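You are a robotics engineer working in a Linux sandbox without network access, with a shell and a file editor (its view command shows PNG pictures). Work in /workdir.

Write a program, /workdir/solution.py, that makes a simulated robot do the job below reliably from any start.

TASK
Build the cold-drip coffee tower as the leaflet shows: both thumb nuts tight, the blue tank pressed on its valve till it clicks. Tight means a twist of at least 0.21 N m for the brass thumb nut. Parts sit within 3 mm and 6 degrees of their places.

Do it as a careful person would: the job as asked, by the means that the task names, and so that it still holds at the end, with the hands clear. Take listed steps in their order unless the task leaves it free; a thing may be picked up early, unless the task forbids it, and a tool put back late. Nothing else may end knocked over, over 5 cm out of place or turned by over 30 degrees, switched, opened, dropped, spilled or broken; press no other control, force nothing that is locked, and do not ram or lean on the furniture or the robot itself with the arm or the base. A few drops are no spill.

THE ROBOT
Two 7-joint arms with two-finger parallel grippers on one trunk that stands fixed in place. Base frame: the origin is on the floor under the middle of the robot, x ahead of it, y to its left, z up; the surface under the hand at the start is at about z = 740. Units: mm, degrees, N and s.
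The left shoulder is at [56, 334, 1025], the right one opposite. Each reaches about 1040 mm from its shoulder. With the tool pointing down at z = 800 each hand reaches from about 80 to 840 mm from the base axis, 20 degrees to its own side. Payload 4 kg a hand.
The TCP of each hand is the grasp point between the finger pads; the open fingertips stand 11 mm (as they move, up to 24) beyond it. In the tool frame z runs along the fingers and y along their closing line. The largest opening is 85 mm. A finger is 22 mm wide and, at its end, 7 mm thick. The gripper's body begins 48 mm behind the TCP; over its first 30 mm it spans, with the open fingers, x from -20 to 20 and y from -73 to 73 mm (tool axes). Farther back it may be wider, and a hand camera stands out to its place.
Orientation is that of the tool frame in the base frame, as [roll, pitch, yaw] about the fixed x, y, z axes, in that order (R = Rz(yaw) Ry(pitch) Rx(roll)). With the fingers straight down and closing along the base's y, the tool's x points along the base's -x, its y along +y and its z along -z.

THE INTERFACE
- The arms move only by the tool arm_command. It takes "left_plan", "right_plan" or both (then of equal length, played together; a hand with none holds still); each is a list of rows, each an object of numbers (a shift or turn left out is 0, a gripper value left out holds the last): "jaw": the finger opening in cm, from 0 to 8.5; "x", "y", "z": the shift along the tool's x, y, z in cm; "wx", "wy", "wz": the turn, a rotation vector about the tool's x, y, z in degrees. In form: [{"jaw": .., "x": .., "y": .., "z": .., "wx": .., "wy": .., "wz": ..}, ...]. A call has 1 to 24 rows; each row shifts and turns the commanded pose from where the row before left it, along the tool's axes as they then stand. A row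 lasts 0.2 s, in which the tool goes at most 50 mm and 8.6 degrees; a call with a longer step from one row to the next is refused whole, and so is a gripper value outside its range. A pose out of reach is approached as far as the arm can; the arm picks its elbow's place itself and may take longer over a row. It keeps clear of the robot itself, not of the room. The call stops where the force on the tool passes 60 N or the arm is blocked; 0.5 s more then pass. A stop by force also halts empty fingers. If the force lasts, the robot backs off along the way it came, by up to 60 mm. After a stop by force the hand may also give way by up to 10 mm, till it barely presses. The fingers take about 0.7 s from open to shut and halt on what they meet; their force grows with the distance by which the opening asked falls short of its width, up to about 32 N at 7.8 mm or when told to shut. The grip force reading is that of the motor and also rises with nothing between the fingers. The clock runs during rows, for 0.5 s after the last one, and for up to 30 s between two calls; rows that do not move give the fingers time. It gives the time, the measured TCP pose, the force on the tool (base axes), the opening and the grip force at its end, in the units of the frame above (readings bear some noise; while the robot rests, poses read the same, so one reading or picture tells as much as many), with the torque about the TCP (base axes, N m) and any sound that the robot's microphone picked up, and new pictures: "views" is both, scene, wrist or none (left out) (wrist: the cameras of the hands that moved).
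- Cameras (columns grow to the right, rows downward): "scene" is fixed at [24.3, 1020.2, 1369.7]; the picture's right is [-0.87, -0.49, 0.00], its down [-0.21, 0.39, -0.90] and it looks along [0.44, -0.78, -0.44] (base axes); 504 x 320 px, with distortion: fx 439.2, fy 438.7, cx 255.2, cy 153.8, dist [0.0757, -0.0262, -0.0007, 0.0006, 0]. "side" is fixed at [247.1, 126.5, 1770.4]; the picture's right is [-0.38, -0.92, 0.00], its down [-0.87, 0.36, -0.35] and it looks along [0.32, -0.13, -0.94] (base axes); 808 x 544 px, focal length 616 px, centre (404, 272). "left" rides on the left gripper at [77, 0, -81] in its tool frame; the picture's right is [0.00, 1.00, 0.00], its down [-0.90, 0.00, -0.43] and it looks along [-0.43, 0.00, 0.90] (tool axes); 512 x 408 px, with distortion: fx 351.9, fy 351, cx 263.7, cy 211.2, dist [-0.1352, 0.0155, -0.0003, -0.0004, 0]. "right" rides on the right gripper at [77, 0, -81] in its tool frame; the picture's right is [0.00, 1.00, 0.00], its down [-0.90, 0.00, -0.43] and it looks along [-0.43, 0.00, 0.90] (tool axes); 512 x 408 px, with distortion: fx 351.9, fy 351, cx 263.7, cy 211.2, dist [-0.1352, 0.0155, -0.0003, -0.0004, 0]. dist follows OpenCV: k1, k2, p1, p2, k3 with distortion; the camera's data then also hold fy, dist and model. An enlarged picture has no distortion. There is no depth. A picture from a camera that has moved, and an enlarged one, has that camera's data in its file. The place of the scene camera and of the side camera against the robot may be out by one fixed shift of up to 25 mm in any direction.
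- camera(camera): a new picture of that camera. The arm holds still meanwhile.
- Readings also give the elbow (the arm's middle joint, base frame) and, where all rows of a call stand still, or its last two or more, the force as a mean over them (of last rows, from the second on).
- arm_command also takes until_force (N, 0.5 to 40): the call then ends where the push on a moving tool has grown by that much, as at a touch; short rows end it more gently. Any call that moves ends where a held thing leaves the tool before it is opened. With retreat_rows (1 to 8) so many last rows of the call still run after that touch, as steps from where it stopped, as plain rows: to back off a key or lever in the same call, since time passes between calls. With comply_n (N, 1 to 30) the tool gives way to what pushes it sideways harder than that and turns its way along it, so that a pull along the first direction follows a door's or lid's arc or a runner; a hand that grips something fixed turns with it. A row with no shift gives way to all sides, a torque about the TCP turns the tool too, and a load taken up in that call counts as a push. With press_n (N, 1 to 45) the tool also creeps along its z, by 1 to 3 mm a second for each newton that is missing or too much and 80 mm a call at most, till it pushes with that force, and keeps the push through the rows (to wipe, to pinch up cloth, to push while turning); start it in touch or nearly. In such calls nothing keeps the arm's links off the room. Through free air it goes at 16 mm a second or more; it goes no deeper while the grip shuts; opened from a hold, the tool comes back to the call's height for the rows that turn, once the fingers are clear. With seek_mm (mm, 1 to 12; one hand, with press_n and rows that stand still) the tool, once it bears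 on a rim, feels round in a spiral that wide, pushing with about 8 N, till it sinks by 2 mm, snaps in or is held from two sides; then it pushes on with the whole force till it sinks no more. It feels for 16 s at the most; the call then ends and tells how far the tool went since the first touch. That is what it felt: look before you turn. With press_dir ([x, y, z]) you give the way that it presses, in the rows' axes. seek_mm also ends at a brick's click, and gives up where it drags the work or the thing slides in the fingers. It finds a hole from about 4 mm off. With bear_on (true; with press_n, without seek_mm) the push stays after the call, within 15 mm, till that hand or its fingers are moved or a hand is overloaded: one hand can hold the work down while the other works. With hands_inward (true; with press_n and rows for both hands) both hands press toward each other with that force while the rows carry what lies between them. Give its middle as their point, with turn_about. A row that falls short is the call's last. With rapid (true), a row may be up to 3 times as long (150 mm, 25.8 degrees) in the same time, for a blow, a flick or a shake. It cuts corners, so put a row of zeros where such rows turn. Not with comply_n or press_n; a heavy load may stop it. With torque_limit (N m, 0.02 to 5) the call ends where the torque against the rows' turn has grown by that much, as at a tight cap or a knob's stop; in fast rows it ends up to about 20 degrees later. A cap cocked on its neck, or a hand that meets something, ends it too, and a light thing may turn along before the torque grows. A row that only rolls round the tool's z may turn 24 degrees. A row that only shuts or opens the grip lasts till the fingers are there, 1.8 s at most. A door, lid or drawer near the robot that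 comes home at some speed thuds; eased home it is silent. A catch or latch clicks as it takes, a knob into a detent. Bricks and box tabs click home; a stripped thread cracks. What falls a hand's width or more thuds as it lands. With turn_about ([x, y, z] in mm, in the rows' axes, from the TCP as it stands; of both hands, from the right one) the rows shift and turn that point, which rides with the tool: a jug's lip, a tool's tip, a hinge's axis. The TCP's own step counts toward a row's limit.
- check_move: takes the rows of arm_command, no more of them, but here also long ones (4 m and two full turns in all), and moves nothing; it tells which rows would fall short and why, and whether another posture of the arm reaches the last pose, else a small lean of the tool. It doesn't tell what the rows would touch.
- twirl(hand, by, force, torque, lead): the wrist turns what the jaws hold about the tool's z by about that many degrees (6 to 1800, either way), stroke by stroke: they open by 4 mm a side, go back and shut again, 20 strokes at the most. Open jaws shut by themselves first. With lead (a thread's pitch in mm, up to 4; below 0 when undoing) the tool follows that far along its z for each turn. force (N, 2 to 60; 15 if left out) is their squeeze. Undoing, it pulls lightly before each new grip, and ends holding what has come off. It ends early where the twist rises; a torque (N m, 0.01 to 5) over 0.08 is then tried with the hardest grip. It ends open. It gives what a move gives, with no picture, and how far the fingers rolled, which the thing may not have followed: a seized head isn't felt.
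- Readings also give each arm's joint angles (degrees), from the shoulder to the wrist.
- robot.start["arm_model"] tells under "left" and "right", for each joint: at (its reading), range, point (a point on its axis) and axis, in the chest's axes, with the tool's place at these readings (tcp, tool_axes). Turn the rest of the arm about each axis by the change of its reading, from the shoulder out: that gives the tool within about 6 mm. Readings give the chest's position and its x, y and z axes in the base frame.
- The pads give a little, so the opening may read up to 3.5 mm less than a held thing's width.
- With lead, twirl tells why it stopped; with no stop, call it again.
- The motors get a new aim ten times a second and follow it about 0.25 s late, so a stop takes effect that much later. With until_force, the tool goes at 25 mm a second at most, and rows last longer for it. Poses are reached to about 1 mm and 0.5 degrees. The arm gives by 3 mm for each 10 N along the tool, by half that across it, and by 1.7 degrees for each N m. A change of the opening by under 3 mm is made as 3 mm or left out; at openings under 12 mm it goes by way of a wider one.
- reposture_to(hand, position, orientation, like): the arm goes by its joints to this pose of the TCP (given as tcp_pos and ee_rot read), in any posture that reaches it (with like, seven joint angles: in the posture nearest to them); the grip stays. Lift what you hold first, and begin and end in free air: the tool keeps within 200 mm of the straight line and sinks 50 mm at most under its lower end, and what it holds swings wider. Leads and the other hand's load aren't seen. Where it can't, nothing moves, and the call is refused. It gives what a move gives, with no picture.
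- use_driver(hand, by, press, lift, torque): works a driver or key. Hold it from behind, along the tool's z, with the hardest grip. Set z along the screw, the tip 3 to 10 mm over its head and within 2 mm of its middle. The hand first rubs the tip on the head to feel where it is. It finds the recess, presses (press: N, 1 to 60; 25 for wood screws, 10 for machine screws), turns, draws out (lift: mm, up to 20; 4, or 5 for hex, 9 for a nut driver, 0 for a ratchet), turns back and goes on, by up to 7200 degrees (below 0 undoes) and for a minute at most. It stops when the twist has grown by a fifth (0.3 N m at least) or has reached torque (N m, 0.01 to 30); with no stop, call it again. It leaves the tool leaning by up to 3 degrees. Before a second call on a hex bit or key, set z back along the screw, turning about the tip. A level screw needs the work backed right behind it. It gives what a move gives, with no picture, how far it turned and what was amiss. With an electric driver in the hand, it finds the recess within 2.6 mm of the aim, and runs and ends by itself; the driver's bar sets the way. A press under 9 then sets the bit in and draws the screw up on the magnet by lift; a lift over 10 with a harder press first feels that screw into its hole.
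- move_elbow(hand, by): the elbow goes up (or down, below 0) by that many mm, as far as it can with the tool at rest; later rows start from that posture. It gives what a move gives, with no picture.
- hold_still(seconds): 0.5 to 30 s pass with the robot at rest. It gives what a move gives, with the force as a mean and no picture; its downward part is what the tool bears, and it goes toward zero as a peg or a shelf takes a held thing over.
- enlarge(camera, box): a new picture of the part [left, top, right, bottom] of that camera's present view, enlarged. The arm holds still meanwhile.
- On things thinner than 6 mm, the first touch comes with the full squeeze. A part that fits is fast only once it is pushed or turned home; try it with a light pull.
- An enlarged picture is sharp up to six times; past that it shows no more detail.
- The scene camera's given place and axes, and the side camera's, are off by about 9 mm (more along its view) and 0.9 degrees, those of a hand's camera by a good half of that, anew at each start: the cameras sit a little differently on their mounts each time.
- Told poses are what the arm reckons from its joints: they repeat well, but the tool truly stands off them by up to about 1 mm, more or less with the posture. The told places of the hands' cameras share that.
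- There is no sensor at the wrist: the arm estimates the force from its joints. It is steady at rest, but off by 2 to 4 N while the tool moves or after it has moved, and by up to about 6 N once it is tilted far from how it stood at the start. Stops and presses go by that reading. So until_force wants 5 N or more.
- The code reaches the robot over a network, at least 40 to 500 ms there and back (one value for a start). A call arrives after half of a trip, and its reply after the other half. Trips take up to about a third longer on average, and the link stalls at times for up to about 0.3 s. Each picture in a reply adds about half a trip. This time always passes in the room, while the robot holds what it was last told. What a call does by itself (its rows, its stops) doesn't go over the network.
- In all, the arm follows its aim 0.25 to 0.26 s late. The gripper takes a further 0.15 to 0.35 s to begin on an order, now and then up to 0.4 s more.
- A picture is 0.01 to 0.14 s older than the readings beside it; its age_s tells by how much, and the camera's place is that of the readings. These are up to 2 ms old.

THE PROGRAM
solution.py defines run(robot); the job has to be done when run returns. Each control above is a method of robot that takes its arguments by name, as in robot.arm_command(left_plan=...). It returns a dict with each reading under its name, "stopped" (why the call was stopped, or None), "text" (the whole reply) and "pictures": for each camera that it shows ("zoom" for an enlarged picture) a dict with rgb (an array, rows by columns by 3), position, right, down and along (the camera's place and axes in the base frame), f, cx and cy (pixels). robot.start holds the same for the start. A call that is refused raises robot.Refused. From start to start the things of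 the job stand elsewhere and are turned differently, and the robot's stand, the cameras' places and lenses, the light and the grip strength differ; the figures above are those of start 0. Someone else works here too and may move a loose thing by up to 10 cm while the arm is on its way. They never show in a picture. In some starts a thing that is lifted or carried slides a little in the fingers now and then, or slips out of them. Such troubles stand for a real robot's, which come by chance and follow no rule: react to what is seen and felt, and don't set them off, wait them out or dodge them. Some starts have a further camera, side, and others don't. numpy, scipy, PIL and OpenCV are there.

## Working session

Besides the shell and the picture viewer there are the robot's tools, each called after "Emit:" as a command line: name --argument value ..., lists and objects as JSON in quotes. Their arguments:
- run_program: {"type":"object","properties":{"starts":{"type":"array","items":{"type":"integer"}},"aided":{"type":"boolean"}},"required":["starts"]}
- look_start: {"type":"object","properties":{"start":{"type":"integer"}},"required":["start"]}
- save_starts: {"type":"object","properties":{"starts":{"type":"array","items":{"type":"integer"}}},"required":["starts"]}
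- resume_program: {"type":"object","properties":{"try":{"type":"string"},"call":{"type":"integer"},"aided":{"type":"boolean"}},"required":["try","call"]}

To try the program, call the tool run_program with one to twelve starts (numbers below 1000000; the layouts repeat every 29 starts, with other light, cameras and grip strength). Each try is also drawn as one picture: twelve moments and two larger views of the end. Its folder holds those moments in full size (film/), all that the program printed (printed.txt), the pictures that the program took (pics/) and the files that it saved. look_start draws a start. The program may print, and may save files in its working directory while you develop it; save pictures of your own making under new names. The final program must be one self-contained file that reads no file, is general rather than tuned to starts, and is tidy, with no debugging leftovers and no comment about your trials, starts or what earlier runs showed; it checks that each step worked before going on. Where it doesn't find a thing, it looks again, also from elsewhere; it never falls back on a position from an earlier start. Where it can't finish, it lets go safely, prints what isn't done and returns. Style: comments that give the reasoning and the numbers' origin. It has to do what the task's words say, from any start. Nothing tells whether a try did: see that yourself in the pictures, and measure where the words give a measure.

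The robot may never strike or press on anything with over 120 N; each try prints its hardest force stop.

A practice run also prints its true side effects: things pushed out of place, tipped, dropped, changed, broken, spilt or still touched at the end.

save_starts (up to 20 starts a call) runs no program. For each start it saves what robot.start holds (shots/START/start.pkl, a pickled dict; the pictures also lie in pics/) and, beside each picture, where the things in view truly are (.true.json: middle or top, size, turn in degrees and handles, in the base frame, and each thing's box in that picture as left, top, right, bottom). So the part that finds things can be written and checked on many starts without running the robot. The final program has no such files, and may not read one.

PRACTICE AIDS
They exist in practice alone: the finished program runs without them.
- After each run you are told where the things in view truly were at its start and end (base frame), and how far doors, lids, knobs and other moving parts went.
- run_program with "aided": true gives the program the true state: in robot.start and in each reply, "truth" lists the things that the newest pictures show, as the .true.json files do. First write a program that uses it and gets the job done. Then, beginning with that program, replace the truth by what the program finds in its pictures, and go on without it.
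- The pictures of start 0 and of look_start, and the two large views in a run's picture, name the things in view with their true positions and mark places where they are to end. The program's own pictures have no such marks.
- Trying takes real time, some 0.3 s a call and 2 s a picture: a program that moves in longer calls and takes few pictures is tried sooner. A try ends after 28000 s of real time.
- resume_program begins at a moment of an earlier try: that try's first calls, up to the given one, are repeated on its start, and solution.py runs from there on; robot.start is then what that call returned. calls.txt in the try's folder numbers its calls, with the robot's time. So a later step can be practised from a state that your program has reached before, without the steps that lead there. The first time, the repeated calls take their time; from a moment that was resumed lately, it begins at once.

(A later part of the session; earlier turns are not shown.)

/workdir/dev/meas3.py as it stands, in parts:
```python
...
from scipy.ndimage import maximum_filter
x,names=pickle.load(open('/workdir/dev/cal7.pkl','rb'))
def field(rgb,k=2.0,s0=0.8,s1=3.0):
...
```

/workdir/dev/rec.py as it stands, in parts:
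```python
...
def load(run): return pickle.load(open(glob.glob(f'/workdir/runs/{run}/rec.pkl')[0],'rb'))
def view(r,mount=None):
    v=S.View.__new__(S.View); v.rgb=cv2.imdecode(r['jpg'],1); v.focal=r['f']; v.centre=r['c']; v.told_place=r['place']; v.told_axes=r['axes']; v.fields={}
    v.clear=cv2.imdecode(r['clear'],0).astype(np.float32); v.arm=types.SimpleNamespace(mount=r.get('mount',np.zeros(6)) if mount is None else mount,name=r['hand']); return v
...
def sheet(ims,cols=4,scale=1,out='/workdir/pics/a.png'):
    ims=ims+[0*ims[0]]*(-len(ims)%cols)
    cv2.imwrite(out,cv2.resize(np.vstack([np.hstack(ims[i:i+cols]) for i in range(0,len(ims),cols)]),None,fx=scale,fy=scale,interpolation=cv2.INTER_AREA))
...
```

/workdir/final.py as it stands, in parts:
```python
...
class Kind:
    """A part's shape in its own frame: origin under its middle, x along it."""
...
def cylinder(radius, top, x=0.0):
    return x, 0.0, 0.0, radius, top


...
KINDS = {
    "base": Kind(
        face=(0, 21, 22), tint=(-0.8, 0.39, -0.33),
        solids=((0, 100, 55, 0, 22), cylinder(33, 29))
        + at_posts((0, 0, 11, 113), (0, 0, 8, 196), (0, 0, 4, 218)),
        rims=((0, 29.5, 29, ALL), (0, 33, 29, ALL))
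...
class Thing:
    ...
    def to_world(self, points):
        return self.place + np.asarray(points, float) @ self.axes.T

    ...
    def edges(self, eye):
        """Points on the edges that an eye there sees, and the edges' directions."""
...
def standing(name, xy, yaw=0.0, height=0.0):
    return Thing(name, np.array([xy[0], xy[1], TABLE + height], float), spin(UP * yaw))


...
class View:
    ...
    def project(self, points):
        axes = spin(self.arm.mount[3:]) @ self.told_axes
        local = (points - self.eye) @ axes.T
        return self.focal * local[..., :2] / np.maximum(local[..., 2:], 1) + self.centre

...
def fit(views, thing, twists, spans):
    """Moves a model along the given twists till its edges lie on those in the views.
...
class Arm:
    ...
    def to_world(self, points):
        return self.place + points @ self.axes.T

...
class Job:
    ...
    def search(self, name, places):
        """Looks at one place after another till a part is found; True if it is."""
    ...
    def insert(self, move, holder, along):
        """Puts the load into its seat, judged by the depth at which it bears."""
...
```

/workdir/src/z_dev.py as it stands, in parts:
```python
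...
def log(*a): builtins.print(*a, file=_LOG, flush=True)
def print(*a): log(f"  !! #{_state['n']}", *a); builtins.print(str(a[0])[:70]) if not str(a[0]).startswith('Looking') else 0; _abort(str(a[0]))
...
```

```bash
cd /workdir; cat > /tmp/shorts.py <<'E'
import glob,re,collections,numpy as np
S=collections.defaultdict(list); E=[]
for d in sorted(glob.glob('runs/0[23]*')):
    if int(d[5:8])<22: continue
    try: L=open(d+'/log.txt').read().split('\n')
    except: continue
    name=None; relay=False; fit=None; hold=None; grip=None
    for i,l in enumerate(L):
        m=re.match(r"== #.*install \('([a-z ]+)'",l)
        if m: name=m.group(1)
        if l.startswith('  plan') : relay='RELAY' in l
        if 'SHUNT' in l or '!!' in l: relay=True
        if 'fit pale board insert' in l: fit=l
        if 'hold nut' in l: hold=l
        m=re.search(r'lower short (-?[\d.]+) lateral \[(.*?)\]',l)
        if m and name and not relay:
            S[name].append((float(m.group(1)),d[5:]))
            if name=='nut':
                g=lambda l:np.array(re.search(r'err \[(.*?)\]',l).group(1).split(),float) if l and 'err' in l else np.full(3,np.nan)
                E.append((float(m.group(1)),*np.array(m.group(2).split(),float),*(g(fit)-g(hold))[:2],g(hold)[2], d[5:]))
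for k,v in S.items():
    a=np.array([x[0] for x in v]); print(k,len(a),np.percentile(a,[0,5,25,50,75,95]).round(1),[x for x in v if x[0]>1.4 or x[0]<-2][:14])
a=np.array([e[:6] for e in E]); print(np.nanstd(a,0).round(2), np.nanmean(a,0).round(2))
r=np.hypot(a[:,3],a[:,4]); print(np.nanpercentile(r,[50,75,90,95,99]).round(1))
for e in sorted(E,key=lambda e:-np.nan_to_num(np.hypot(e[3],e[4])))[:10]: print(np.round(e[:6],1),e[6])
E
python3 /tmp/shorts.py
```

```text
carafe 72 [-0.7 -0.4 -0.1  0.1  0.5  6.2] [(5.9, '025_start36'), (6.2, '025_start36'), (2.6, '030_start36'), (4.9, '037_start95'), (4.6, '037_start95'), (6.3, '037_start95'), (7.3, '037_start95'), (6.4, '037_start98'), (6.4, '037_start98'), (3.0, '037_start98')]
funnel 66 [-0.9 -0.2 -0.1  0.2  0.4  1.3] [(7.9, '024_start0'), (8.0, '024_start35'), (1.5, '029_start45')]
dark board 65 [-1.7 -1.  -0.4 -0.1  0.2  0.5] [(84.2, '024_start0')]
cup 69 [-0.7 -0.5 -0.1  0.   0.2  4.2] [(19.7, '024_start0'), (21.7, '024_start35'), (1.8, '024_start35'), (4.1, '025_start36'), (4.2, '025_start36'), (4.3, '033_start65'), (4.2, '033_start65')]
filter 63 [-1.1 -0.2  0.1  0.2  0.5  1.1] [(1.9, '028_start42'), (3.3, '035_start72'), (2.2, '035_start72')]
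spreader 58 [-0.9 -0.5 -0.2  0.   0.2  0.5] []
pale board 62 [-0.6 -0.6 -0.2  0.   0.4  5.3] [(22.2, '024_start0'), (5.7, '024_start35'), (5.3, '024_start35'), (6.8, '033_start69'), (5.2, '033_start69')]
nut 115 [-0.5 -0.   0.2  0.4  0.6  2.3] [(3.0, '024_start0'), (3.4, '024_start0'), (2.7, '024_start35'), (2.7, '028_start36'), (2.9, '031_start48'), (2.2, '033_start67'), (1.6, '033_start70'), (2.8, '037_start100')]
valve 59 [-1.8 -0.9 -0.2  0.   0.3  4.6] [(3.4, '035_start72'), (3.5, '035_start72'), (1.6, '035_start72'), (16.2, '036_start92'), (14.9, '037_start94'), (2.7, '037_start95'), (15.8, '037_start99')]
tank 56 [0.5 1.  1.2 1.4 1.5 2.1] [(16.0, '024_start0'), (15.5, '024_start35'), (2.0, '025_start31'), (1.5, '025_start38'), (1.5, '025_start41'), (1.5, '028_start36'), (1.5, '031_start47'), (1.5, '033_start64'), (1.6, '033_start70'), (1.9, '034_start76'), (2.3, '035_start101'), (1.8, '035_start89'), (1.6, '036_start90'), (1.5, '036_start91')]
lid 55 [-1.  -0.1  0.1  0.2  0.4  1.3] [(3.4, '024_start0'), (3.9, '037_start95')]
[0.65 0.55 0.54 0.68 0.65 0.42] [ 0.53 -0.14 -0.02  0.17  0.29 -0.15]
[0.8 1.1 1.6 1.7 2.2]
[ 0.1 -0.1  0.1  2.7  1.2 -0.2] 025_start38
[ 0.1 -0.9  0.2  1.9  1.2 -0.1] 037_start97
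[ 2.2  0.4 -0.4  1.7  1.2 -1. ] 033_start67
[ 2.8  0.3  0.4  1.8 -0.4 -1.1] 037_start100
[ 0.2 -0.  -0.7  0.7  1.7 -0.1] 030_start45
[ 0.7 -0.4 -0.5  1.3  1.2 -0.4] 033_start70
[ 0.6 -0.9  0.1  1.6  0.5 -0.3] 033_start68
[ 0.4 -0.5 -0.6  0.4  1.6 -0.6] 033_start69
[ 0.3  0.2 -0.2 -1.5  0.5 -0.2] 035_start101
[ 0.   0.8  0.4  0.7  1.4 -1.4] 024_start35
```

```bash
cd /workdir; cat dev/rec.py; grep -n "mount\|survey" runs/037_start100/log.txt | head -8 | cut -c1-250
```

```text
import pickle,sys,glob,types,numpy as np,cv2
sys.path.insert(0,'/workdir')
import importlib, final as S
np.set_printoptions(precision=2,suppress=True,linewidth=220)
def load(run): return pickle.load(open(glob.glob(f'/workdir/runs/{run}/rec.pkl')[0],'rb'))
def view(r,mount=None):
    v=S.View.__new__(S.View); v.rgb=cv2.imdecode(r['jpg'],1); v.focal=r['f']; v.centre=r['c']; v.told_place=r['place']; v.told_axes=r['axes']; v.fields={}
    v.clear=cv2.imdecode(r['clear'],0).astype(np.float32); v.arm=types.SimpleNamespace(mount=r.get('mount',np.zeros(6)) if mount is None else mount,name=r['hand']); return v
def draw(v,things,text=''):
    im=(v.rgb*(0.6+0.4*v.clear[...,None])).astype(np.uint8)[...,::-1].copy()
    for t in things:
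        for u in v.project(t.edges(v.eye)[0]):
            if abs(u).max()<3000: cv2.circle(im,tuple((u*8).round().astype(int)),8,(0,255,0),-1,cv2.LINE_AA,3)
    cv2.putText(im,text,(4,18),0,0.55,(0,0,255),2); return im
def sheet(ims,cols=4,scale=1,out='/workdir/pics/a.png'):
    ims=ims+[0*ims[0]]*(-len(ims)%cols)
    cv2.imwrite(out,cv2.resize(np.vstack([np.hstack(ims[i:i+cols]) for i in range(0,len(ims),cols)]),None,fx=scale,fy=scale,interpolation=cv2.INTER_AREA))
if __name__=='__main__':
    ims=[]
    for a in sys.argv[1:]:
        run,ns=a.split(':'); R=load(run)
        for n in ns.split(','):
            r=[r for r in R['fits'] if r['n']==int(n)][-1]
            ims.append(draw(view(r),[S.Thing(r['name'],*r['found'])],f"{run} #{n} {r['match']:.2f}"))
    sheet(ims,4,0.9)
3:  survey #23 worst [('dark board', np.float64(14.5)), ('filter', np.float64(13.5))] tube [array([ 500., -333.])]
5:  mount left True on cup [ 4.24  5.79 -3.32  0.31 -0.65  0.74] rms [0.14 0.17 0.33] err [ 0.6 -0.9  0. ] tilt 0
6:  mount right True on lid [-5.92 -1.13 -2.91  0.12 -0.   -0.31] rms [0.1  0.32 0.35] err [-0.7  1.   0. ] tilt 0
9:  survey #87 worst [('lid', np.float64(2.4)), ('pale board', np.float64(2.2))] tube [array([ 501., -328.])]
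135:  survey #442 worst [('valve', np.float64(2.3)), ('lid', np.float64(1.6))] tube [array([ 499., -329.])]
141:  survey #492 worst [('lid', np.float64(1.7)), ('valve', np.float64(1.0))] tube [array([ 499., -329.])]
155:  survey #543 worst [('lid', np.float64(2.5)), ('valve', np.float64(2.1))] tube [array([ 499., -329.])]
162:  survey #594 worst [('lid', np.float64(1.9)), ('valve', np.float64(1.9))] tube [array([ 499., -329.])]
```

```bash
cd /workdir; for s in 036_start92 037_start94 037_start99; do echo "## $s"; awk '/install \(.valve/{p=1} /install \(.tank/{p=0} p' runs/$s/log.txt | cut -c1-170; done; for s in 037_start95 037_start98; do echo "## $s"; awk '/install \(.carafe/{p=1} /install \(.funnel/{p=0} p' runs/$s/log.txt | cut -c1-170; done
```

```text
## 036_start92
== #549 t=1268.1 install ('valve', 'pale board', 0)
  plan valve at [ 527. -234.] right pitch 0 az 30->33 cost 2.6 
    #551 fit valve approach m=1.37 d=[-0.1 -0.6  0. ] err [ 0.  -0.5  0. ] tilt 0
    #554 fit valve grip m=1.16 d=[-0.1 -0.1  0. ] err [-0.1 -0.6  0. ] tilt 0
    #561 settle left [-0.22  0.31 -0.37]
    #563 fit valve grip m=0.99 d=[-0.7 -1.   0. ] err [-0.8 -1.6  0. ] tilt 1
    #567 fit pale board insert m=1.62 d=[0.2 0.1 0. ] a=0.22 err [ 0.  -0.2  0. ] tilt 0 dyaw 0.3
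    #569 hold valve m=1.56/0.99 d=[-1.6  0.5 -0. ] a=[ 0.  -2.8 -0. ] err [-1.  -1.9  0.4] tilt 1
      #579 arm_command ['stopped in row 6 (right hand): touch'] F [1.2, -0.1, 2.3] [-0.1, 0.23, -0.02] [587.5, -96.2, 995.4] 13.6 
      #580 arm_command ['stopped in row 5 (right hand): touch'] F [0.7, 1.5, 2.6] [-0.29, 0.21, -0.06] [587.5, -95.9, 995.2] 13.6 
  #580 lower short 16.2 lateral [ 0.1 -0.4] F [0.7, 1.5, 2.6]
      #581 arm_command ['the right tool went since the first touch: [0.0, -1.6, -16.3]', 'stopped in row 1 (right hand): it sank and bears again, or is held from two side
  seek moved [ -0.1  -1.5 -16.4] time: 1311.9 stopped in row 1 (right hand): it sank and bears again, or is held from two sides; the commanded pose is now the measured on
      #582 arm_command ['stopped in row 3 (right hand): touch'] F [-0.2, 0.6, 2.3] [-0.1, 0.14, 0.02] [587.4, -97.4, 978.8] 13.6 
  #582 lower short -0.2 lateral [ 0.  -1.9] F [-0.2, 0.6, 2.3]
    #585 fit valve insert m=1.35 d=[ 0.9 -0.8  0. ] err [-0.1 -0.4  0. ] tilt 0
## 037_start94
== #397 t=1003.5 install ('valve', 'pale board', 0)
  plan valve at [ 712. -339.] right pitch 0 az 8->40 cost 2.6 
    #399 fit valve approach m=1.43 d=[ 1.1 -0.4  0. ] err [0.1 1.2 0. ] tilt 0
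    #402 fit valve grip m=1.18 d=[-0.1 -0.2  0. ] err [0. 1. 0.] tilt 0
    #409 settle left [-0.43 -0.48  0.13]
    #411 fit valve grip m=0.98 d=[-0.1  0.7  0. ] err [-0.1  0.7  0. ] tilt 1
    #415 fit pale board insert m=1.56 d=[0.3 0.1 0. ] a=0.13 err [-0.7  0.4  0. ] tilt 0 dyaw -0.3
    #417 hold valve m=1.54/0.98 d=[-3.  -0.2  0.6] a=[-0.  -3.2  0. ] err [-1.9 -0.8 -0.9] tilt 1
      #423 arm_command ['stopped in row 7 (right hand): touch'] F [-0.2, -1.2, 2.7] [0.0, 0.07, 0.3] [470.5, -130.4, 995.5] 13.9 
      #424 arm_command ['stopped in row 5 (right hand): touch'] F [-0.2, -0.7, 2.3] [-0.01, -0.02, 0.22] [470.7, -130.5, 994.7] 13.9 
  #424 lower short 14.9 lateral [-0.3 -0.4] F [-0.2, -0.7, 2.3]
      #425 arm_command ['the right tool went since the first touch: [-1.8, -0.1, 0.2]', 'stopped in row 1 (right hand): it sank and bears again, or is held from two sides
  seek moved [ -1.6   0.1 -16. ] time: 1046.7 stopped in row 1 (right hand): it sank and bears again, or is held from two sides; the commanded pose is now the measured on
      #426 arm_command ['stopped in row 2 (right hand): touch'] F [1.1, 2.0, 1.1] [-0.23, 0.3, 0.03] [469.2, -130.6, 978.5] 13.9 
  #426 lower short -1.3 lateral [-1.8 -0.5] F [1.1, 2.0, 1.1]
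    #429 fit valve insert m=1.37 d=[-0.2  0.   0. ] err [-0.1  0.5  0. ] tilt 0
## 037_start99
== #419 t=1163.0 install ('valve', 'pale board', 0)
  plan valve at [ 431. -168.] left pitch 0 az -60->-39 cost 2.6 
    #422 fit valve approach m=1.25 d=[ 1.5 -0.9  0. ] err [ 1.2 -1.2  0. ] tilt 0
    #425 fit valve grip m=1.06 d=[-0.3  0.5  0. ] err [ 0.9 -0.7  0. ] tilt 0
    #429 fit valve grip m=0.92 d=[0.4 0.3 0. ] err [ 1.4 -0.4  0. ] tilt 1
    #433 fit pale board insert m=1.28 d=[ 1.2 -0.2  0. ] a=0.00 err [ 1.3 -0.2  0. ] tilt 0 dyaw 0.4
    #435 hold valve m=1.33/0.92 d=[-2.9 -0.1  0.6] a=[ 0.  -2.3 -0. ] err [-0.6  1.7 -1. ] tilt 0
      #440 arm_command ['stopped in row 8 (left hand): touch'] F [-0.5, 0.2, 1.5] [0.08, 0.11, 0.14] [565.4, -33.6, 996.7] 14.1 
      #441 arm_command ['stopped in row 7 (left hand): touch'] F [0.5, -0.2, -1.3] [0.07, 0.27, -0.05] [566.0, -34.7, 995.9] 14.1 
  #441 lower short 15.8 lateral [0.8 0. ] F [0.5, -0.2, -1.3]
      #442 arm_command ['the left tool went since the first touch: [-1.1, 1.1, -16.7]', 'stopped in row 1 (left hand): it sank and bears again, or is held from two sides'
  seek moved [ -1.1   1.4 -17.1] time: 1210.7 stopped in row 1 (left hand): it sank and bears again, or is held from two sides; the commanded pose is now the measured one
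  #443 lower short -1.4 lateral [-0.3  1.4] F [-1.6, 1.7, 6.4]
    #446 fit valve insert m=1.36 d=[ 1.  -0.3  0. ] err [ 1.3 -0.9  0. ] tilt 0
## 037_start95
== #91 t=191.7 install ('carafe', 'base', 0)
  plan carafe at [445. 380.] left pitch 5 az -15->-55 cost 4.7 
    #92 reposture left elbow off [ 27. -73.   6.]
    #95 fit carafe approach m=1.52 d=[0.2 0.2 0. ] err [-1.   1.1  0. ] tilt 0
    #98 fit carafe grip m=1.60 d=[-0.5 -0.2  0. ] err [-1.5  0.9  0. ] tilt 0
    #102 fit carafe grip m=1.44 d=[-0.1  0.2  0. ] err [-1.6  0.1  0. ] tilt 0
    #106 fit base insert m=1.20 d=[-0.9 -0.2  0. ] a=0.15 err [-0.4  0.3  0. ] tilt 0 dyaw 0.3
    #108 hold carafe m=1.49/1.44 d=[0. 0. 0.] a=[0. 0. 0.] err [-0.7  1.1 -0.2] tilt 0
      #118 arm_command ['stopped in row 6 (left hand): touch'] F [-0.9, 2.9, 2.5] [-0.3, 0.01, -0.04] [591.1, -20.0, 827.2] 56.1 
      #119 arm_command ['stopped in row 4 (left hand): touch'] F [-0.8, 3.0, 2.6] [-0.28, 0.0, -0.08] [591.1, -20.0, 827.2] 56.1 
  #119 lower short 4.9 lateral [-0.1  0. ] F [-0.8, 3.0, 2.6]
      #120 arm_command ['the left tool went since the first touch: [1.5, -0.1, 0.1]'] F [-6.6, 10.0, 9.4] [-0.15, -0.07, 0.1] [592.7, -20.2, 827.1] 56.1 
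  seek moved [ 1.3 -0.2 -0.2] time: 271.5 None
      #122 arm_command ['stopped in row 4 (left hand): touch'] F [-0.8, 2.7, -0.1] [-0.4, -0.14, -0.04] [592.1, -20.1, 826.9] 56.1 
  #122 lower short 4.6 lateral [ 0.9 -0.1] F [-0.8, 2.7, -0.1]
    #125 fit base insert m=1.23 d=[-0.3  0.   0. ] a=0.00 err [-0.7  0.3  0. ] tilt 0 dyaw 0.3
    #127 hold carafe m=1.42/1.44 d=[-0.2  0.9  3.9] a=[ 0.   0.3 -0. ] err [-0.8  0.4  0.7] tilt 0
    #136 settle left [-0.53 -0.47  0.2 ]
      #137 arm_command ['stopped in row 5 (left hand): touch'] F [-1.0, 1.5, 2.1] [-0.13, -0.07, 0.01] [591.4, -20.2, 832.6] 56.1 
      #138 arm_command ['stopped in row 4 (left hand): touch'] F [-1.0, 1.3, 2.0] [-0.11, -0.06, -0.01] [591.3, -20.4, 832.5] 56.1 
  #138 lower short 6.3 lateral [-0.3 -0.8] F [-1.0, 1.3, 2.0]
      #139 arm_command ['the left tool went since the first touch: [0.2, -4.5, 1.4]'] F [11.0, 7.6, 6.0] [0.2, -0.42, 0.05] [591.6, -25.0, 833.9] 56.1 
  seek moved [-0.6 -3.1  1.1] time: 317.0 None
      #141 arm_command ['stopped in row 4 (left hand): touch'] F [0.3, 0.5, 2.0] [-0.11, 0.04, 0.1] [591.0, -23.4, 833.5] 56.1 
  #141 lower short 7.3 lateral [-0.6 -3.8] F [0.3, 0.5, 2.0]
  !! #142 Looking again: the carafe does not go into its seat.
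      #147 arm_command ['stopped in row 9 (left hand): touch'] F [-1.1, 0.6, 1.2] [-0.18, -0.11, -0.16] [443.5, 381.4, 811.7] 56.1 
      #148 arm_command ['stopped in row 4 (left hand): touch'] F [-1.3, 0.1, 1.7] [-0.14, -0.09, -0.12] [443.8, 381.3, 811.4] 56.1 
  #148 lower short 7.2 lateral [-0.1  0.2] F [-1.3, 0.1, 1.7]
    #174 route left miss [ 0.  0.  1. -0. -0.] joints [  5.  27.  27. 118. -19.  39. -83.] off [ 41.  -2.  57.   1. -41.  -1.  42.]
  #175 inspect carafe at [442. 382. 740.] 7s m=1.41 tilt 0 low -0.3 err [-1.3  0.2 -0.3] tilt 0
  survey #175 worst [('valve', np.float64(1.6)), ('spreader', np.float64(1.4))] tube [array([ 501., -379.])]
  base err [0.6 0.2 0. ] tilt 0 dyaw 0.1
  plan carafe at [442. 382.] left pitch 5 az -15->-130 cost 6.1 
    #176 reposture left elbow off [ 32. -81.   5.]
    #179 fit carafe approach m=1.60 d=[-0.5 -0.1  0. ] err [-1.8 -0.   0. ] tilt 0
    #182 fit carafe grip m=1.49 d=[0.2 0.2 0. ] err [-1.6  0.2  0. ] tilt 0
    #189 settle left [ 0.16  0.5  -0.05]
    #191 fit carafe grip m=1.69 d=[0.1 0.4 0. ] err [-1.5  0.6  0. ] tilt 0
    #194 route left miss [ -1.  -1. 151.  -0.  -0.] joints [ 20.  60. -57.  22.  44. 107.  90.] off [ -6.   4. -41.   1.  35.   2.  -8.]
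    #195 fit base insert m=1.11 d=[-1.4  0.2  0. ] a=0.23 err [-0.8  0.4  0. ] tilt 0 dyaw 0.4
    #196 route left miss [  0.   1. 172.  -0.   0.] joints [ 18.  59. -61.  32.  45. 102.  83.] off [ -8.   6. -43.   0.  36.   5. -11.]
    #197 hold carafe m=1.37/1.69 d=[1.7 0.9 0.8] a=[-0.  -0.4  0. ] err [-0.8  1.3 -0.4] tilt 0
      #202 arm_command ['stopped in row 7 (left hand): touch'] F [-2.0, 2.4, -0.3] [-0.43, -0.21, 0.09] [594.1, -19.8, 822.6] 56.1 
  #202 lower short -0.7 lateral [ 0.3 -0.6] F [-2.0, 2.4, -0.3]
    #205 fit carafe insert m=1.57 d=[ 0.5 -0.6  0. ] err [-1.4  0.8  0. ] tilt 0
## 037_start98
== #81 t=153.7 install ('carafe', 'base', 0)
  plan carafe at [506. 176.] right pitch 5 az 52->46 cost 4.7 
    #83 fit carafe approach m=1.66 d=[-2.  -0.3  0. ] err [-0.  -0.6  0. ] tilt 0
    #86 fit carafe grip m=1.70 d=[ 0.1 -0.2  0. ] err [ 0.1 -0.8  0. ] tilt 0
    #91 fit carafe grip m=1.68 d=[-0.1  0.1  0. ] err [ 0.  -0.7  0. ] tilt 0
    #95 fit base insert m=1.35 d=[-1.2 -0.6  0. ] a=0.23 err [0.  0.3 0. ] tilt 0 dyaw -0.3
    #97 hold carafe m=1.55/1.68 d=[-1.  -0.2  6.7] a=[-0.   0.1 -0. ] err [-0.3 -0.1 -0.5] tilt 0
      #104 arm_command ['stopped in row 5 (right hand): touch'] F [0.8, -2.7, 0.1] [0.32, 0.25, 0.08] [492.1, -80.2, 836.6] 56.0 
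      #105 arm_command ['stopped in row 3 (right hand): touch'] F [1.7, -2.9, 0.9] [0.27, 0.47, 0.1] [492.1, -80.2, 836.5] 56.0 
  #105 lower short 6.4 lateral [0.2 0.7] F [1.7, -2.9, 0.9]
      #106 arm_command ['the right tool went since the first touch: [1.0, 1.8, 0.1]'] F [-6.3, -8.8, 8.6] [-0.12, 0.01, -0.05] [493.2, -78.1, 836.7] 56.0 
  seek moved [1.  1.7 0. ] time: 222.2 None
      #108 arm_command ['stopped in row 3 (right hand): touch'] F [1.7, -3.0, -1.1] [-0.06, 0.24, -0.12] [492.8, -78.5, 836.5] 56.0 
  #108 lower short 6.4 lateral [0.9 2.4] F [1.7, -3.0, -1.1]
    #111 fit base insert m=1.38 d=[-0.2  0.2  0. ] a=0.00 err [-0.1  0.4  0. ] tilt 0 dyaw -0.3
    #113 hold carafe m=1.44/1.68 d=[-1.7  0.1  6. ] a=[ 0.  -0.7 -0. ] err [-0.1  0.1  0.2] tilt 1
      #118 arm_command ['stopped in row 7 (right hand): touch'] F [0.5, -2.0, 0.1] [0.17, 0.24, 0.02] [492.3, -80.2, 839.2] 56.0 
      #119 arm_command ['stopped in row 4 (right hand): touch'] F [0.2, -0.8, -0.4] [-0.01, 0.23, -0.02] [492.4, -80.0, 839.2] 56.0 
  #119 lower short 3.0 lateral [0.6 0.5] F [0.2, -0.8, -0.4]
    #122 fit carafe insert m=1.48 d=[0.1 0.6 0. ] err [-0.  0.  0.] tilt 0
```

```bash
cd /workdir; for p in valve nut filter lid; do echo "## $p"; grep -H "hold $p" runs/03[2-7]*/log.txt | grep -v "d=\[0. 0. 0.\]" | sed 's/runs\/0//; s/_start/:/; s/\/log.txt: *#[0-9]* hold [a-z]*//; s/  */ /g' | cut -c1-110 | tail -22; echo "unchanged: $(grep -H "hold $p" runs/03[2-7]*/log.txt | grep -c "d=\[0. 0. 0.\]")"; done
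```

```text
## valve
32:60 m=1.26/0.75 d=[ 0.4 0.3 -0.8] a=[0. 0.8 0. ] err [ 0.5 0.2 -0.2] tilt 0
32:61 m=1.56/1.02 d=[-1.9 0.9 1.3] a=[-0. -0.6 0. ] err [-0.1 0.4 -2.3] tilt 0
32:62 m=1.30/0.87 d=[ 1.4 0. -0.8] a=[-0. 1.3 -0. ] err [ 1.8 1.4 -0.1] tilt 1
32:63 m=1.37/0.82 d=[ 1.2 0.3 -1.1] a=[-0. 1.1 -0. ] err [2.6 0.4 1.6] tilt 1
33:65 m=1.56/0.99 d=[ 0.6 -0.3 1.8] a=[ 0. 0.3 -0. ] err [-0. 1.3 0.7] tilt 0
33:67 m=1.23/0.86 d=[ 1.1 0.1 -0.9] a=[ 0. 1. -0.] err [0. 1.2 0.3] tilt 1
33:68 m=1.50/0.88 d=[-1.5 0.3 0.1] a=[ 0. -2.1 -0. ] err [-0.8 -1. 0. ] tilt 1
33:70 m=1.37/0.88 d=[-2.7 -0.6 0.4] a=[ 0. -3.3 -0. ] err [-2.4 1.9 -0.1] tilt 0
35:101 m=1.44/1.00 d=[ 0.7 0.2 -0.2] a=[ 0. 1. -0.] err [ 0.6 1.8 -0.5] tilt 1
35:72 m=1.39/0.93 d=[ 0.5 0.7 -0.7] a=[-0. 0.5 0. ] err [0.6 1.2 1. ] tilt 0
35:72 m=1.47/0.93 d=[ 0.1 -0.3 1.8] a=[ 0. -0.6 -0. ] err [0.6 1.2 1.6] tilt 0
35:89 m=1.49/0.84 d=[ 0.8 -0.3 -1.4] a=[-0. 0.9 -0. ] err [0.4 0.6 0.7] tilt 1
36:92 m=1.56/0.99 d=[-1.6 0.5 -0. ] a=[ 0. -2.8 -0. ] err [-1. -1.9 0.4] tilt 1
37:94 m=1.54/0.98 d=[-3. -0.2 0.6] a=[-0. -3.2 0. ] err [-1.9 -0.8 -0.9] tilt 1
37:95 m=1.43/0.76 d=[ 2.4 -0.6 1.9] a=[-0. -0.3 -0. ] err [3. 1.4 2.9] tilt 0
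37:97 m=1.38/0.89 d=[ 0.3 -0.1 -1.2] a=[ 0. 0.4 -0. ] err [1.5 0.5 1. ] tilt 0
37:99 m=1.33/0.92 d=[-2.9 -0.1 0.6] a=[ 0. -2.3 -0. ] err [-0.6 1.7 -1. ] tilt 0
unchanged: 19
## nut
32:59 m=1.28/0.93 d=[-0.4 -0.2 -0.7] a=[-0. -1.2 -0. ] err [ 0.1 -1.1 -0. ] tilt 1
32:60 m=1.23/0.98 d=[ 0.2 -1.4 -0.1] a=[-0. -0.3 -0. ] err [-0.6 0.5 -0.3] tilt 1
32:60 m=0.92/1.00 d=[-0.5 0.7 0.4] a=[ 0. -0.9 0. ] err [-0.8 0. -0.7] tilt 0
32:62 m=0.97/0.95 d=[ 0.5 1. -0.3] a=[-0. 0.4 0. ] err [ 1.3 0.1 -0.2] tilt 0
32:63 m=1.18/0.91 d=[-0.7 0.4 0.2] a=[ 0. -0.5 -0. ] err [ 0.7 -0.6 -0.1] tilt 1
33:66 m=1.23/0.98 d=[-0.3 0.8 -0.1] a=[-0. -1.5 0. ] err [-0.8 0. 0.2] tilt 1
33:67 m=1.24/1.02 d=[ 0.3 -0.1 0.6] a=[-0. -0.1 0. ] err [-1. 0.3 -1. ] tilt 0
33:68 m=1.20/0.92 d=[-1.2 0.4 1.1] a=[-0. -0.9 -0. ] err [-0.1 -0.3 -0.8] tilt 0
33:70 m=1.29/1.05 d=[ 0.2 -1.7 -1.6] a=[-0. -0. -0.] err [-0.3 0.4 0.9] tilt 1
34:75 m=1.26/0.77 d=[-0.1 0.7 0.6] a=[ 0. -0.3 0. ] err [ 1.4 0.8 -0.1] tilt 0
35:72 m=1.21/0.90 d=[ 2.6 -0.6 1. ] a=[ 0. 1.3 -0. ] err [-2.3 -0.4 -0.4] tilt 88
35:87 m=1.05/0.87 d=[-0.6 -1.1 0.4] a=[-0. -0.5 -0. ] err [-1.1 1. -0.1] tilt 0
35:88 m=1.07/0.81 d=[-0.8 0. -0.2] a=[-0. -0.3 -0. ] err [-0.5 -0.1 -0.4] tilt 0
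35:89 m=1.28/1.00 d=[0.6 0.7 0.4] a=[-0. -1. -0.] err [ 1.3 -1. 0.2] tilt 0
36:87 m=1.14/0.89 d=[-0.7 -1.1 -0.3] a=[-0. 0.5 0. ] err [-0.7 0. 0.1] tilt 0
36:90 m=1.09/0.83 d=[-0. 0.7 0.2] a=[-0. -0.4 -0. ] err [ 0.3 0. -0.8] tilt 1
36:91 m=0.99/1.05 d=[-0.8 0.3 -0.2] a=[-0. -0. -0.] err [-0.2 0.1 0.1] tilt 1
36:92 m=1.22/0.96 d=[-0. 0.8 0. ] a=[-0. -0.8 -0. ] err [-0.3 1.5 0.2] tilt 1
37:100 m=1.20/1.00 d=[-0.8 0.6 0.1] a=[-0. -1. 0.] err [ 0.5 -0.7 -1.1] tilt 1
37:97 m=1.32/0.95 d=[-1.2 0.6 0.2] a=[ 0. -1.4 0. ] err [-1. -0.5 -0.4] tilt 0
37:99 m=1.26/0.91 d=[ 0.4 0.1 -0.3] a=[-0. -1.5 0. ] err [ 1.1 -0.9 0.1] tilt 1
37:99 m=1.00/0.88 d=[-0.5 0.6 -0.3] a=[-0. 0.6 -0. ] err [ 0.1 -0.6 -0.1] tilt 1
unchanged: 59
## filter
33:64 m=1.63/0.83 d=[ 0.8 -0.4 -0. ] a=[-0. -0.5 0. ] err [ 0.2 -0.5 0.7] tilt 0
33:65 m=1.22/1.10 d=[-0.8 -0.2 -0.1] a=[ 0. 0.2 -0. ] err [ 1.1 1.2 -0. ] tilt 0
33:68 m=1.17/1.01 d=[-0.1 1.3 0.5] a=[-0. -0.3 -0. ] err [-2. -0.2 0.2] tilt 0
34:71 m=1.55/0.94 d=[-0.7 -1. -0.9] a=[-0. -0.8 0. ] err [1.4 0. 0.6] tilt 1
34:74 m=1.15/1.04 d=[ 0.2 -0.8 0. ] a=[-0. -0.3 0. ] err [ 0.9 -1.2 0.3] tilt 0
34:75 m=1.51/0.85 d=[-0.9 -1. -0.5] a=[ 0. -1. 0.] err [2. 0.3 0.6] tilt 0
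35:101 m=0.96/0.67 d=[0.8 0.5 0.1] a=[-0. -0. -0.] err [-1.2 0.4 0.8] tilt 0
35:101 m=1.28/1.01 d=[ 0.2 0.9 -0.7] a=[ 0. -0.9 -0. ] err [0.4 1.3 0.5] tilt 1
35:72 m=0.77/0.79 d=[0.8 0.4 0.7] a=[0. 0.2 0. ] err [-1.5 -0. 0.4] tilt 1
35:88 m=1.24/0.88 d=[ 0.3 -0.5 -0.1] a=[0. 1.5 0. ] err [ 2.1 -0.7 0.2] tilt 1
35:89 m=1.68/1.13 d=[ 0.2 -1.1 -0.6] a=[-0. -0.7 -0. ] err [ 1.5 -0.6 1.2] tilt 0
36:90 m=1.39/0.95 d=[-0.4 -0.5 -0.6] a=[-0. -0.5 -0. ] err [-0.1 -2. 0.8] tilt 1
37:93 m=1.57/0.84 d=[ 0.1 -0.7 0.2] a=[-0. -0.7 0. ] err [ 0.2 -0.9 0.1] tilt 0
37:95 m=1.36/0.87 d=[0.1 1.4 0.1] a=[ 0. -0.4 0. ] err [-0.8 1.2 0.4] tilt 1
37:97 m=1.40/1.14 d=[ 0.8 -0.6 -0.2] a=[-0. -0.6 -0. ] err [ 0. -1.3 0.6] tilt 1
37:99 m=1.70/1.05 d=[-0.4 -0.9 -0.9] a=[ 0. -0.8 -0. ] err [ 0.5 -0.5 1.2] tilt 0
unchanged: 33
## lid
34:71 m=1.56/1.76 d=[ 1.1 0.3 -0.1] a=[ 0. 0.4 -0. ] err [1.5 0.5 0.3] tilt 0
35:72 m=1.54/1.57 d=[-0.3 0.5 -0.4] a=[-0. 0.1 0. ] err [0.1 0.4 0.6] tilt 0
36:91 m=1.62/1.76 d=[-0.1 -0. -0.9] a=[0. 0.4 0. ] err [0.1 0.6 0.8] tilt 0
37:98 m=1.72/1.78 d=[ 0.2 -0.5 6. ] a=[ 0. 0.2 -0. ] err [-0.9 -0.1 -0.3] tilt 1
37:99 m=1.37/1.30 d=[-0.1 -1.1 0.1] a=[0. 0.3 0. ] err [-0.4 -0.1 0.2] tilt 1
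unchanged: 30
```

```bash
cd /workdir; OMP_NUM_THREADS=1 python3 dev/rec.py 037_start100:370,372,309,311 037_start94:411,417 037_start99:429,435
```

```text
(no output)
```

View /workdir/pics/a.png

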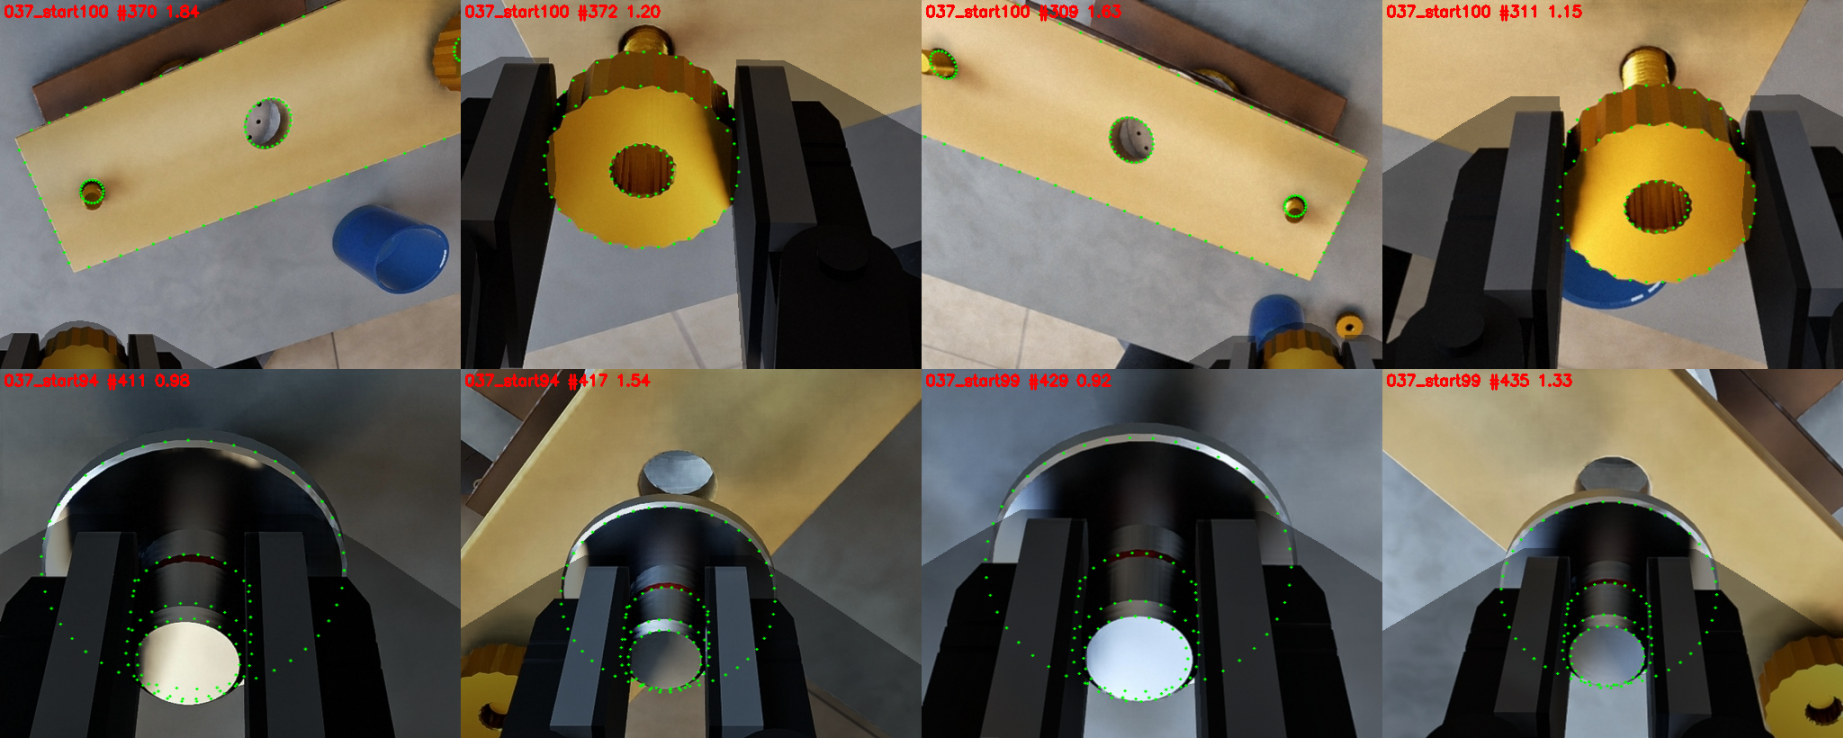

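```bash
cd /workdir; cat > dev/t30.py <<'E'
import sys; sys.path.insert(0,'/workdir/dev')
from rec import *
import re
S.KINDS['stud']=S.Kind(solids=(S.cylinder(4,218),),rims=((0,3,218,S.ALL),(0,4,217,S.ALL),(0,4.5,208,S.NEAR)),walls=((0,4,208,217),))
S.KINDS['stud2']=S.Kind(solids=(S.cylinder(4,218),),rims=((0,3,218,S.ALL),),walls=((0,4,208,217),))
rows=[];ims=[]
for d in sorted(glob.glob('runs/03[1-7]*')):
    R=load(d[5:]); F=R['fits']; L=open(d+'/log.txt').read()
    for i,r in enumerate(F):
        if r['name']=='pale board' and 'insert' in r['who'] and i+1<len(F) and F[i+1]['name']=='nut':
            b=S.Thing('pale board',*r['found']); v=view(r)
            ps=[b.to_world([x,0,0]) for x in(-70,70)]; p=min(ps,key=lambda p:np.linalg.norm((p-r['tool'][0])[:2]))
            out=[]
            for k in('stud','stud2'):
                f,m=S.fit([v],S.standing(k,p),S.SLIDE,[4,4]); out+=[*(f.place-p)[:2],m]
            m=re.search(r'#(\d+) lower short (-?[\d.]+) lateral \[(.*?)\]',L[L.index(f"#{r['n']} fit pale board insert"):])
            rows.append((d[5:],r['n'],float(m.group(2)),*np.array(m.group(3).split(),float),*out))
            if float(m.group(2))>1.4 or len(ims)<3:
                c=v.project(f.to_world([0,0,214])).astype(int); im=cv2.resize(v.rgb[max(0,c[1]-30):c[1]+30,max(0,c[0]-30):c[0]+30,::-1],(420,420),interpolation=cv2.INTER_CUBIC)
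                for t,col in((S.standing('stud',p),(0,0,255)),(S.fit([v],S.standing('stud',p),S.SLIDE,[4,4])[0],(0,255,0))):
                    for u in (v.project(t.edges(v.eye)[0])-c+30+.5)*7: cv2.circle(im,tuple(u.astype(int)),1,col,-1)
                cv2.putText(im,f"{d[5:]} {m.group(2)}",(4,18),0,0.55,(0,0,255),2); ims.append(im)
a=np.array([r[2:] for r in rows]); print(len(a)); print('mean',a.mean(0)); print('std',a.std(0)); print('min m',np.sort(a[:,5])[:5],np.sort(a[:,8])[:5])
for r in rows:
    if r[2]>1.4 or np.hypot(r[5],r[6])>1.2: print(r[:2],np.array(r[2:]))
sheet(ims,4,0.9)
E
OMP_NUM_THREADS=1 timeout 550 python3 dev/t30.py
```

```text
120
mean [ 0.48 -0.23 -0.04 -0.27 -0.12  0.99 -0.73  0.03  1.07]
std [0.52 0.36 0.42 0.69 0.66 0.21 0.92 1.01 0.26]
min m [0.   0.31 0.37 0.39 0.4 ] [0.   0.   0.34 0.5  0.57]
('031_start47', 650) [ 0.2  -0.1   0.7   1.    0.88  0.82  1.    0.38  0.63]
('031_start48', 557) [ 2.9  -0.1  -0.3  -0.88 -0.75  1.03 -1.   -1.12  0.99]
('031_start48', 655) [ 2.9  -0.1  -0.3  -1.12 -1.19  1.08 -1.31 -1.31  1.15]
('031_start48', 715) [ 0.2  -0.6   0.3  -1.31  0.25  0.99 -1.56  0.31  1.15]
('032_start58', 281) [ 0.3  -0.2  -0.2   1.19 -0.25  0.88  1.62 -0.38  1.01]
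('032_start59', 421) [ 0.8  -0.5   0.   -1.19 -0.31  1.06 -1.38 -0.31  1.38]
('032_start59', 484) [ 0.5  -0.6  -0.5  -1.44 -0.25  1.15 -1.62 -0.31  1.47]
('032_start60', 287) [ 0.7  -0.1   0.6   1.12  2.    0.31 -0.88  0.75  0.57]
('033_start65', 309) [ 0.1  -0.5  -0.1  -2.    1.12  0.55 -1.88  1.12  0.66]
('033_start67', 377) [ 2.2   0.4  -0.4  -1.5  -1.12  1.05 -2.5  -0.62  0.95]
('033_start68', 387) [ 0.6  -0.9   0.1  -1.94 -0.06  1.01 -2.25 -0.06  1.3 ]
('033_start69', 297) [ 0.6   0.5   0.    1.12 -0.62  1.14  1.06 -0.69  1.25]
('033_start69', 371) [ 0.4  -0.5  -0.6  -0.38 -1.38  1.13 -0.69 -1.38  1.43]
('033_start70', 313) [ 1.6  -0.2   0.1  -0.12  0.88  0.39 -0.62  1.5   0.5 ]
('033_start70', 328) [ 1.6  -0.2   0.1  -0.25  0.88  0.93 -0.81  1.12  1.  ]
('034_start71', 378) [ 0.5  -0.4  -0.5  -0.5  -1.19  1.1  -0.81 -1.5   1.09]
('034_start73', 405) [ 0.3   0.1  -0.6  -0.06 -1.31  1.14 -0.44 -1.5   1.16]
('034_start75', 380) [ 0.1   0.1   0.3  -0.88 -0.88  0.   -0.88 -0.88  0.  ]
('035_start101', 425) [ 0.6  -0.7   0.3  -1.38  0.75  0.87 -1.94  0.62  1.01]
('035_start72', 637) [ 0.5  -0.7   0.2  -1.31  0.    1.06 -1.44  0.    1.37]
('035_start72', 792) [ 0.3  -0.4  -0.3  -1.31 -0.12  0.78 -1.69  0.31  0.91]
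('035_start88', 412) [ 0.6  -0.4  -0.8  -0.62 -1.25  0.88 -0.62 -1.38  1.28]
('035_start88', 424) [ 0.6  -0.4  -0.8  -0.56 -1.19  1.26 -0.94 -1.19  1.56]
('035_start88', 487) [ 0.4  -0.1  -1.2  -0.94 -1.25  1.09 -1.31 -1.19  1.18]
('036_start90', 484) [ 0.4  -0.1   0.5  -1.19 -0.44  0.85 -1.44  0.19  1.05]
('036_start91', 525) [ 0.3  -0.5  -0.1   0.   -1.38  1.12  0.25 -1.56  1.1 ]
('036_start91', 590) [ 0.7  -0.4  -1.   -0.81 -1.62  1.16 -1.25 -1.88  1.09]
('036_start92', 440) [ 0.2  -0.2  -0.5  -0.12 -1.31  1.02 -0.5  -0.88  1.15]
('037_start100', 309) [ 0.1  -0.5   0.   -1.38 -0.06  1.04 -1.62  0.    1.25]
('037_start100', 370) [ 2.8   0.3   0.4  -1.44 -0.56  0.95 -1.69  0.31  1.18]
('037_start93', 437) [ 0.2  -0.1   0.7  -1.25  0.56  0.92 -1.56  0.69  1.07]
('037_start96', 385) [ 0.3  -0.7  -0.1  -1.62  0.    0.96 -1.94  0.    1.26]
('037_start97', 461) [ 0.1  -0.9   0.2  -2.12  0.38  1.07 -2.5   0.38  1.39]
```

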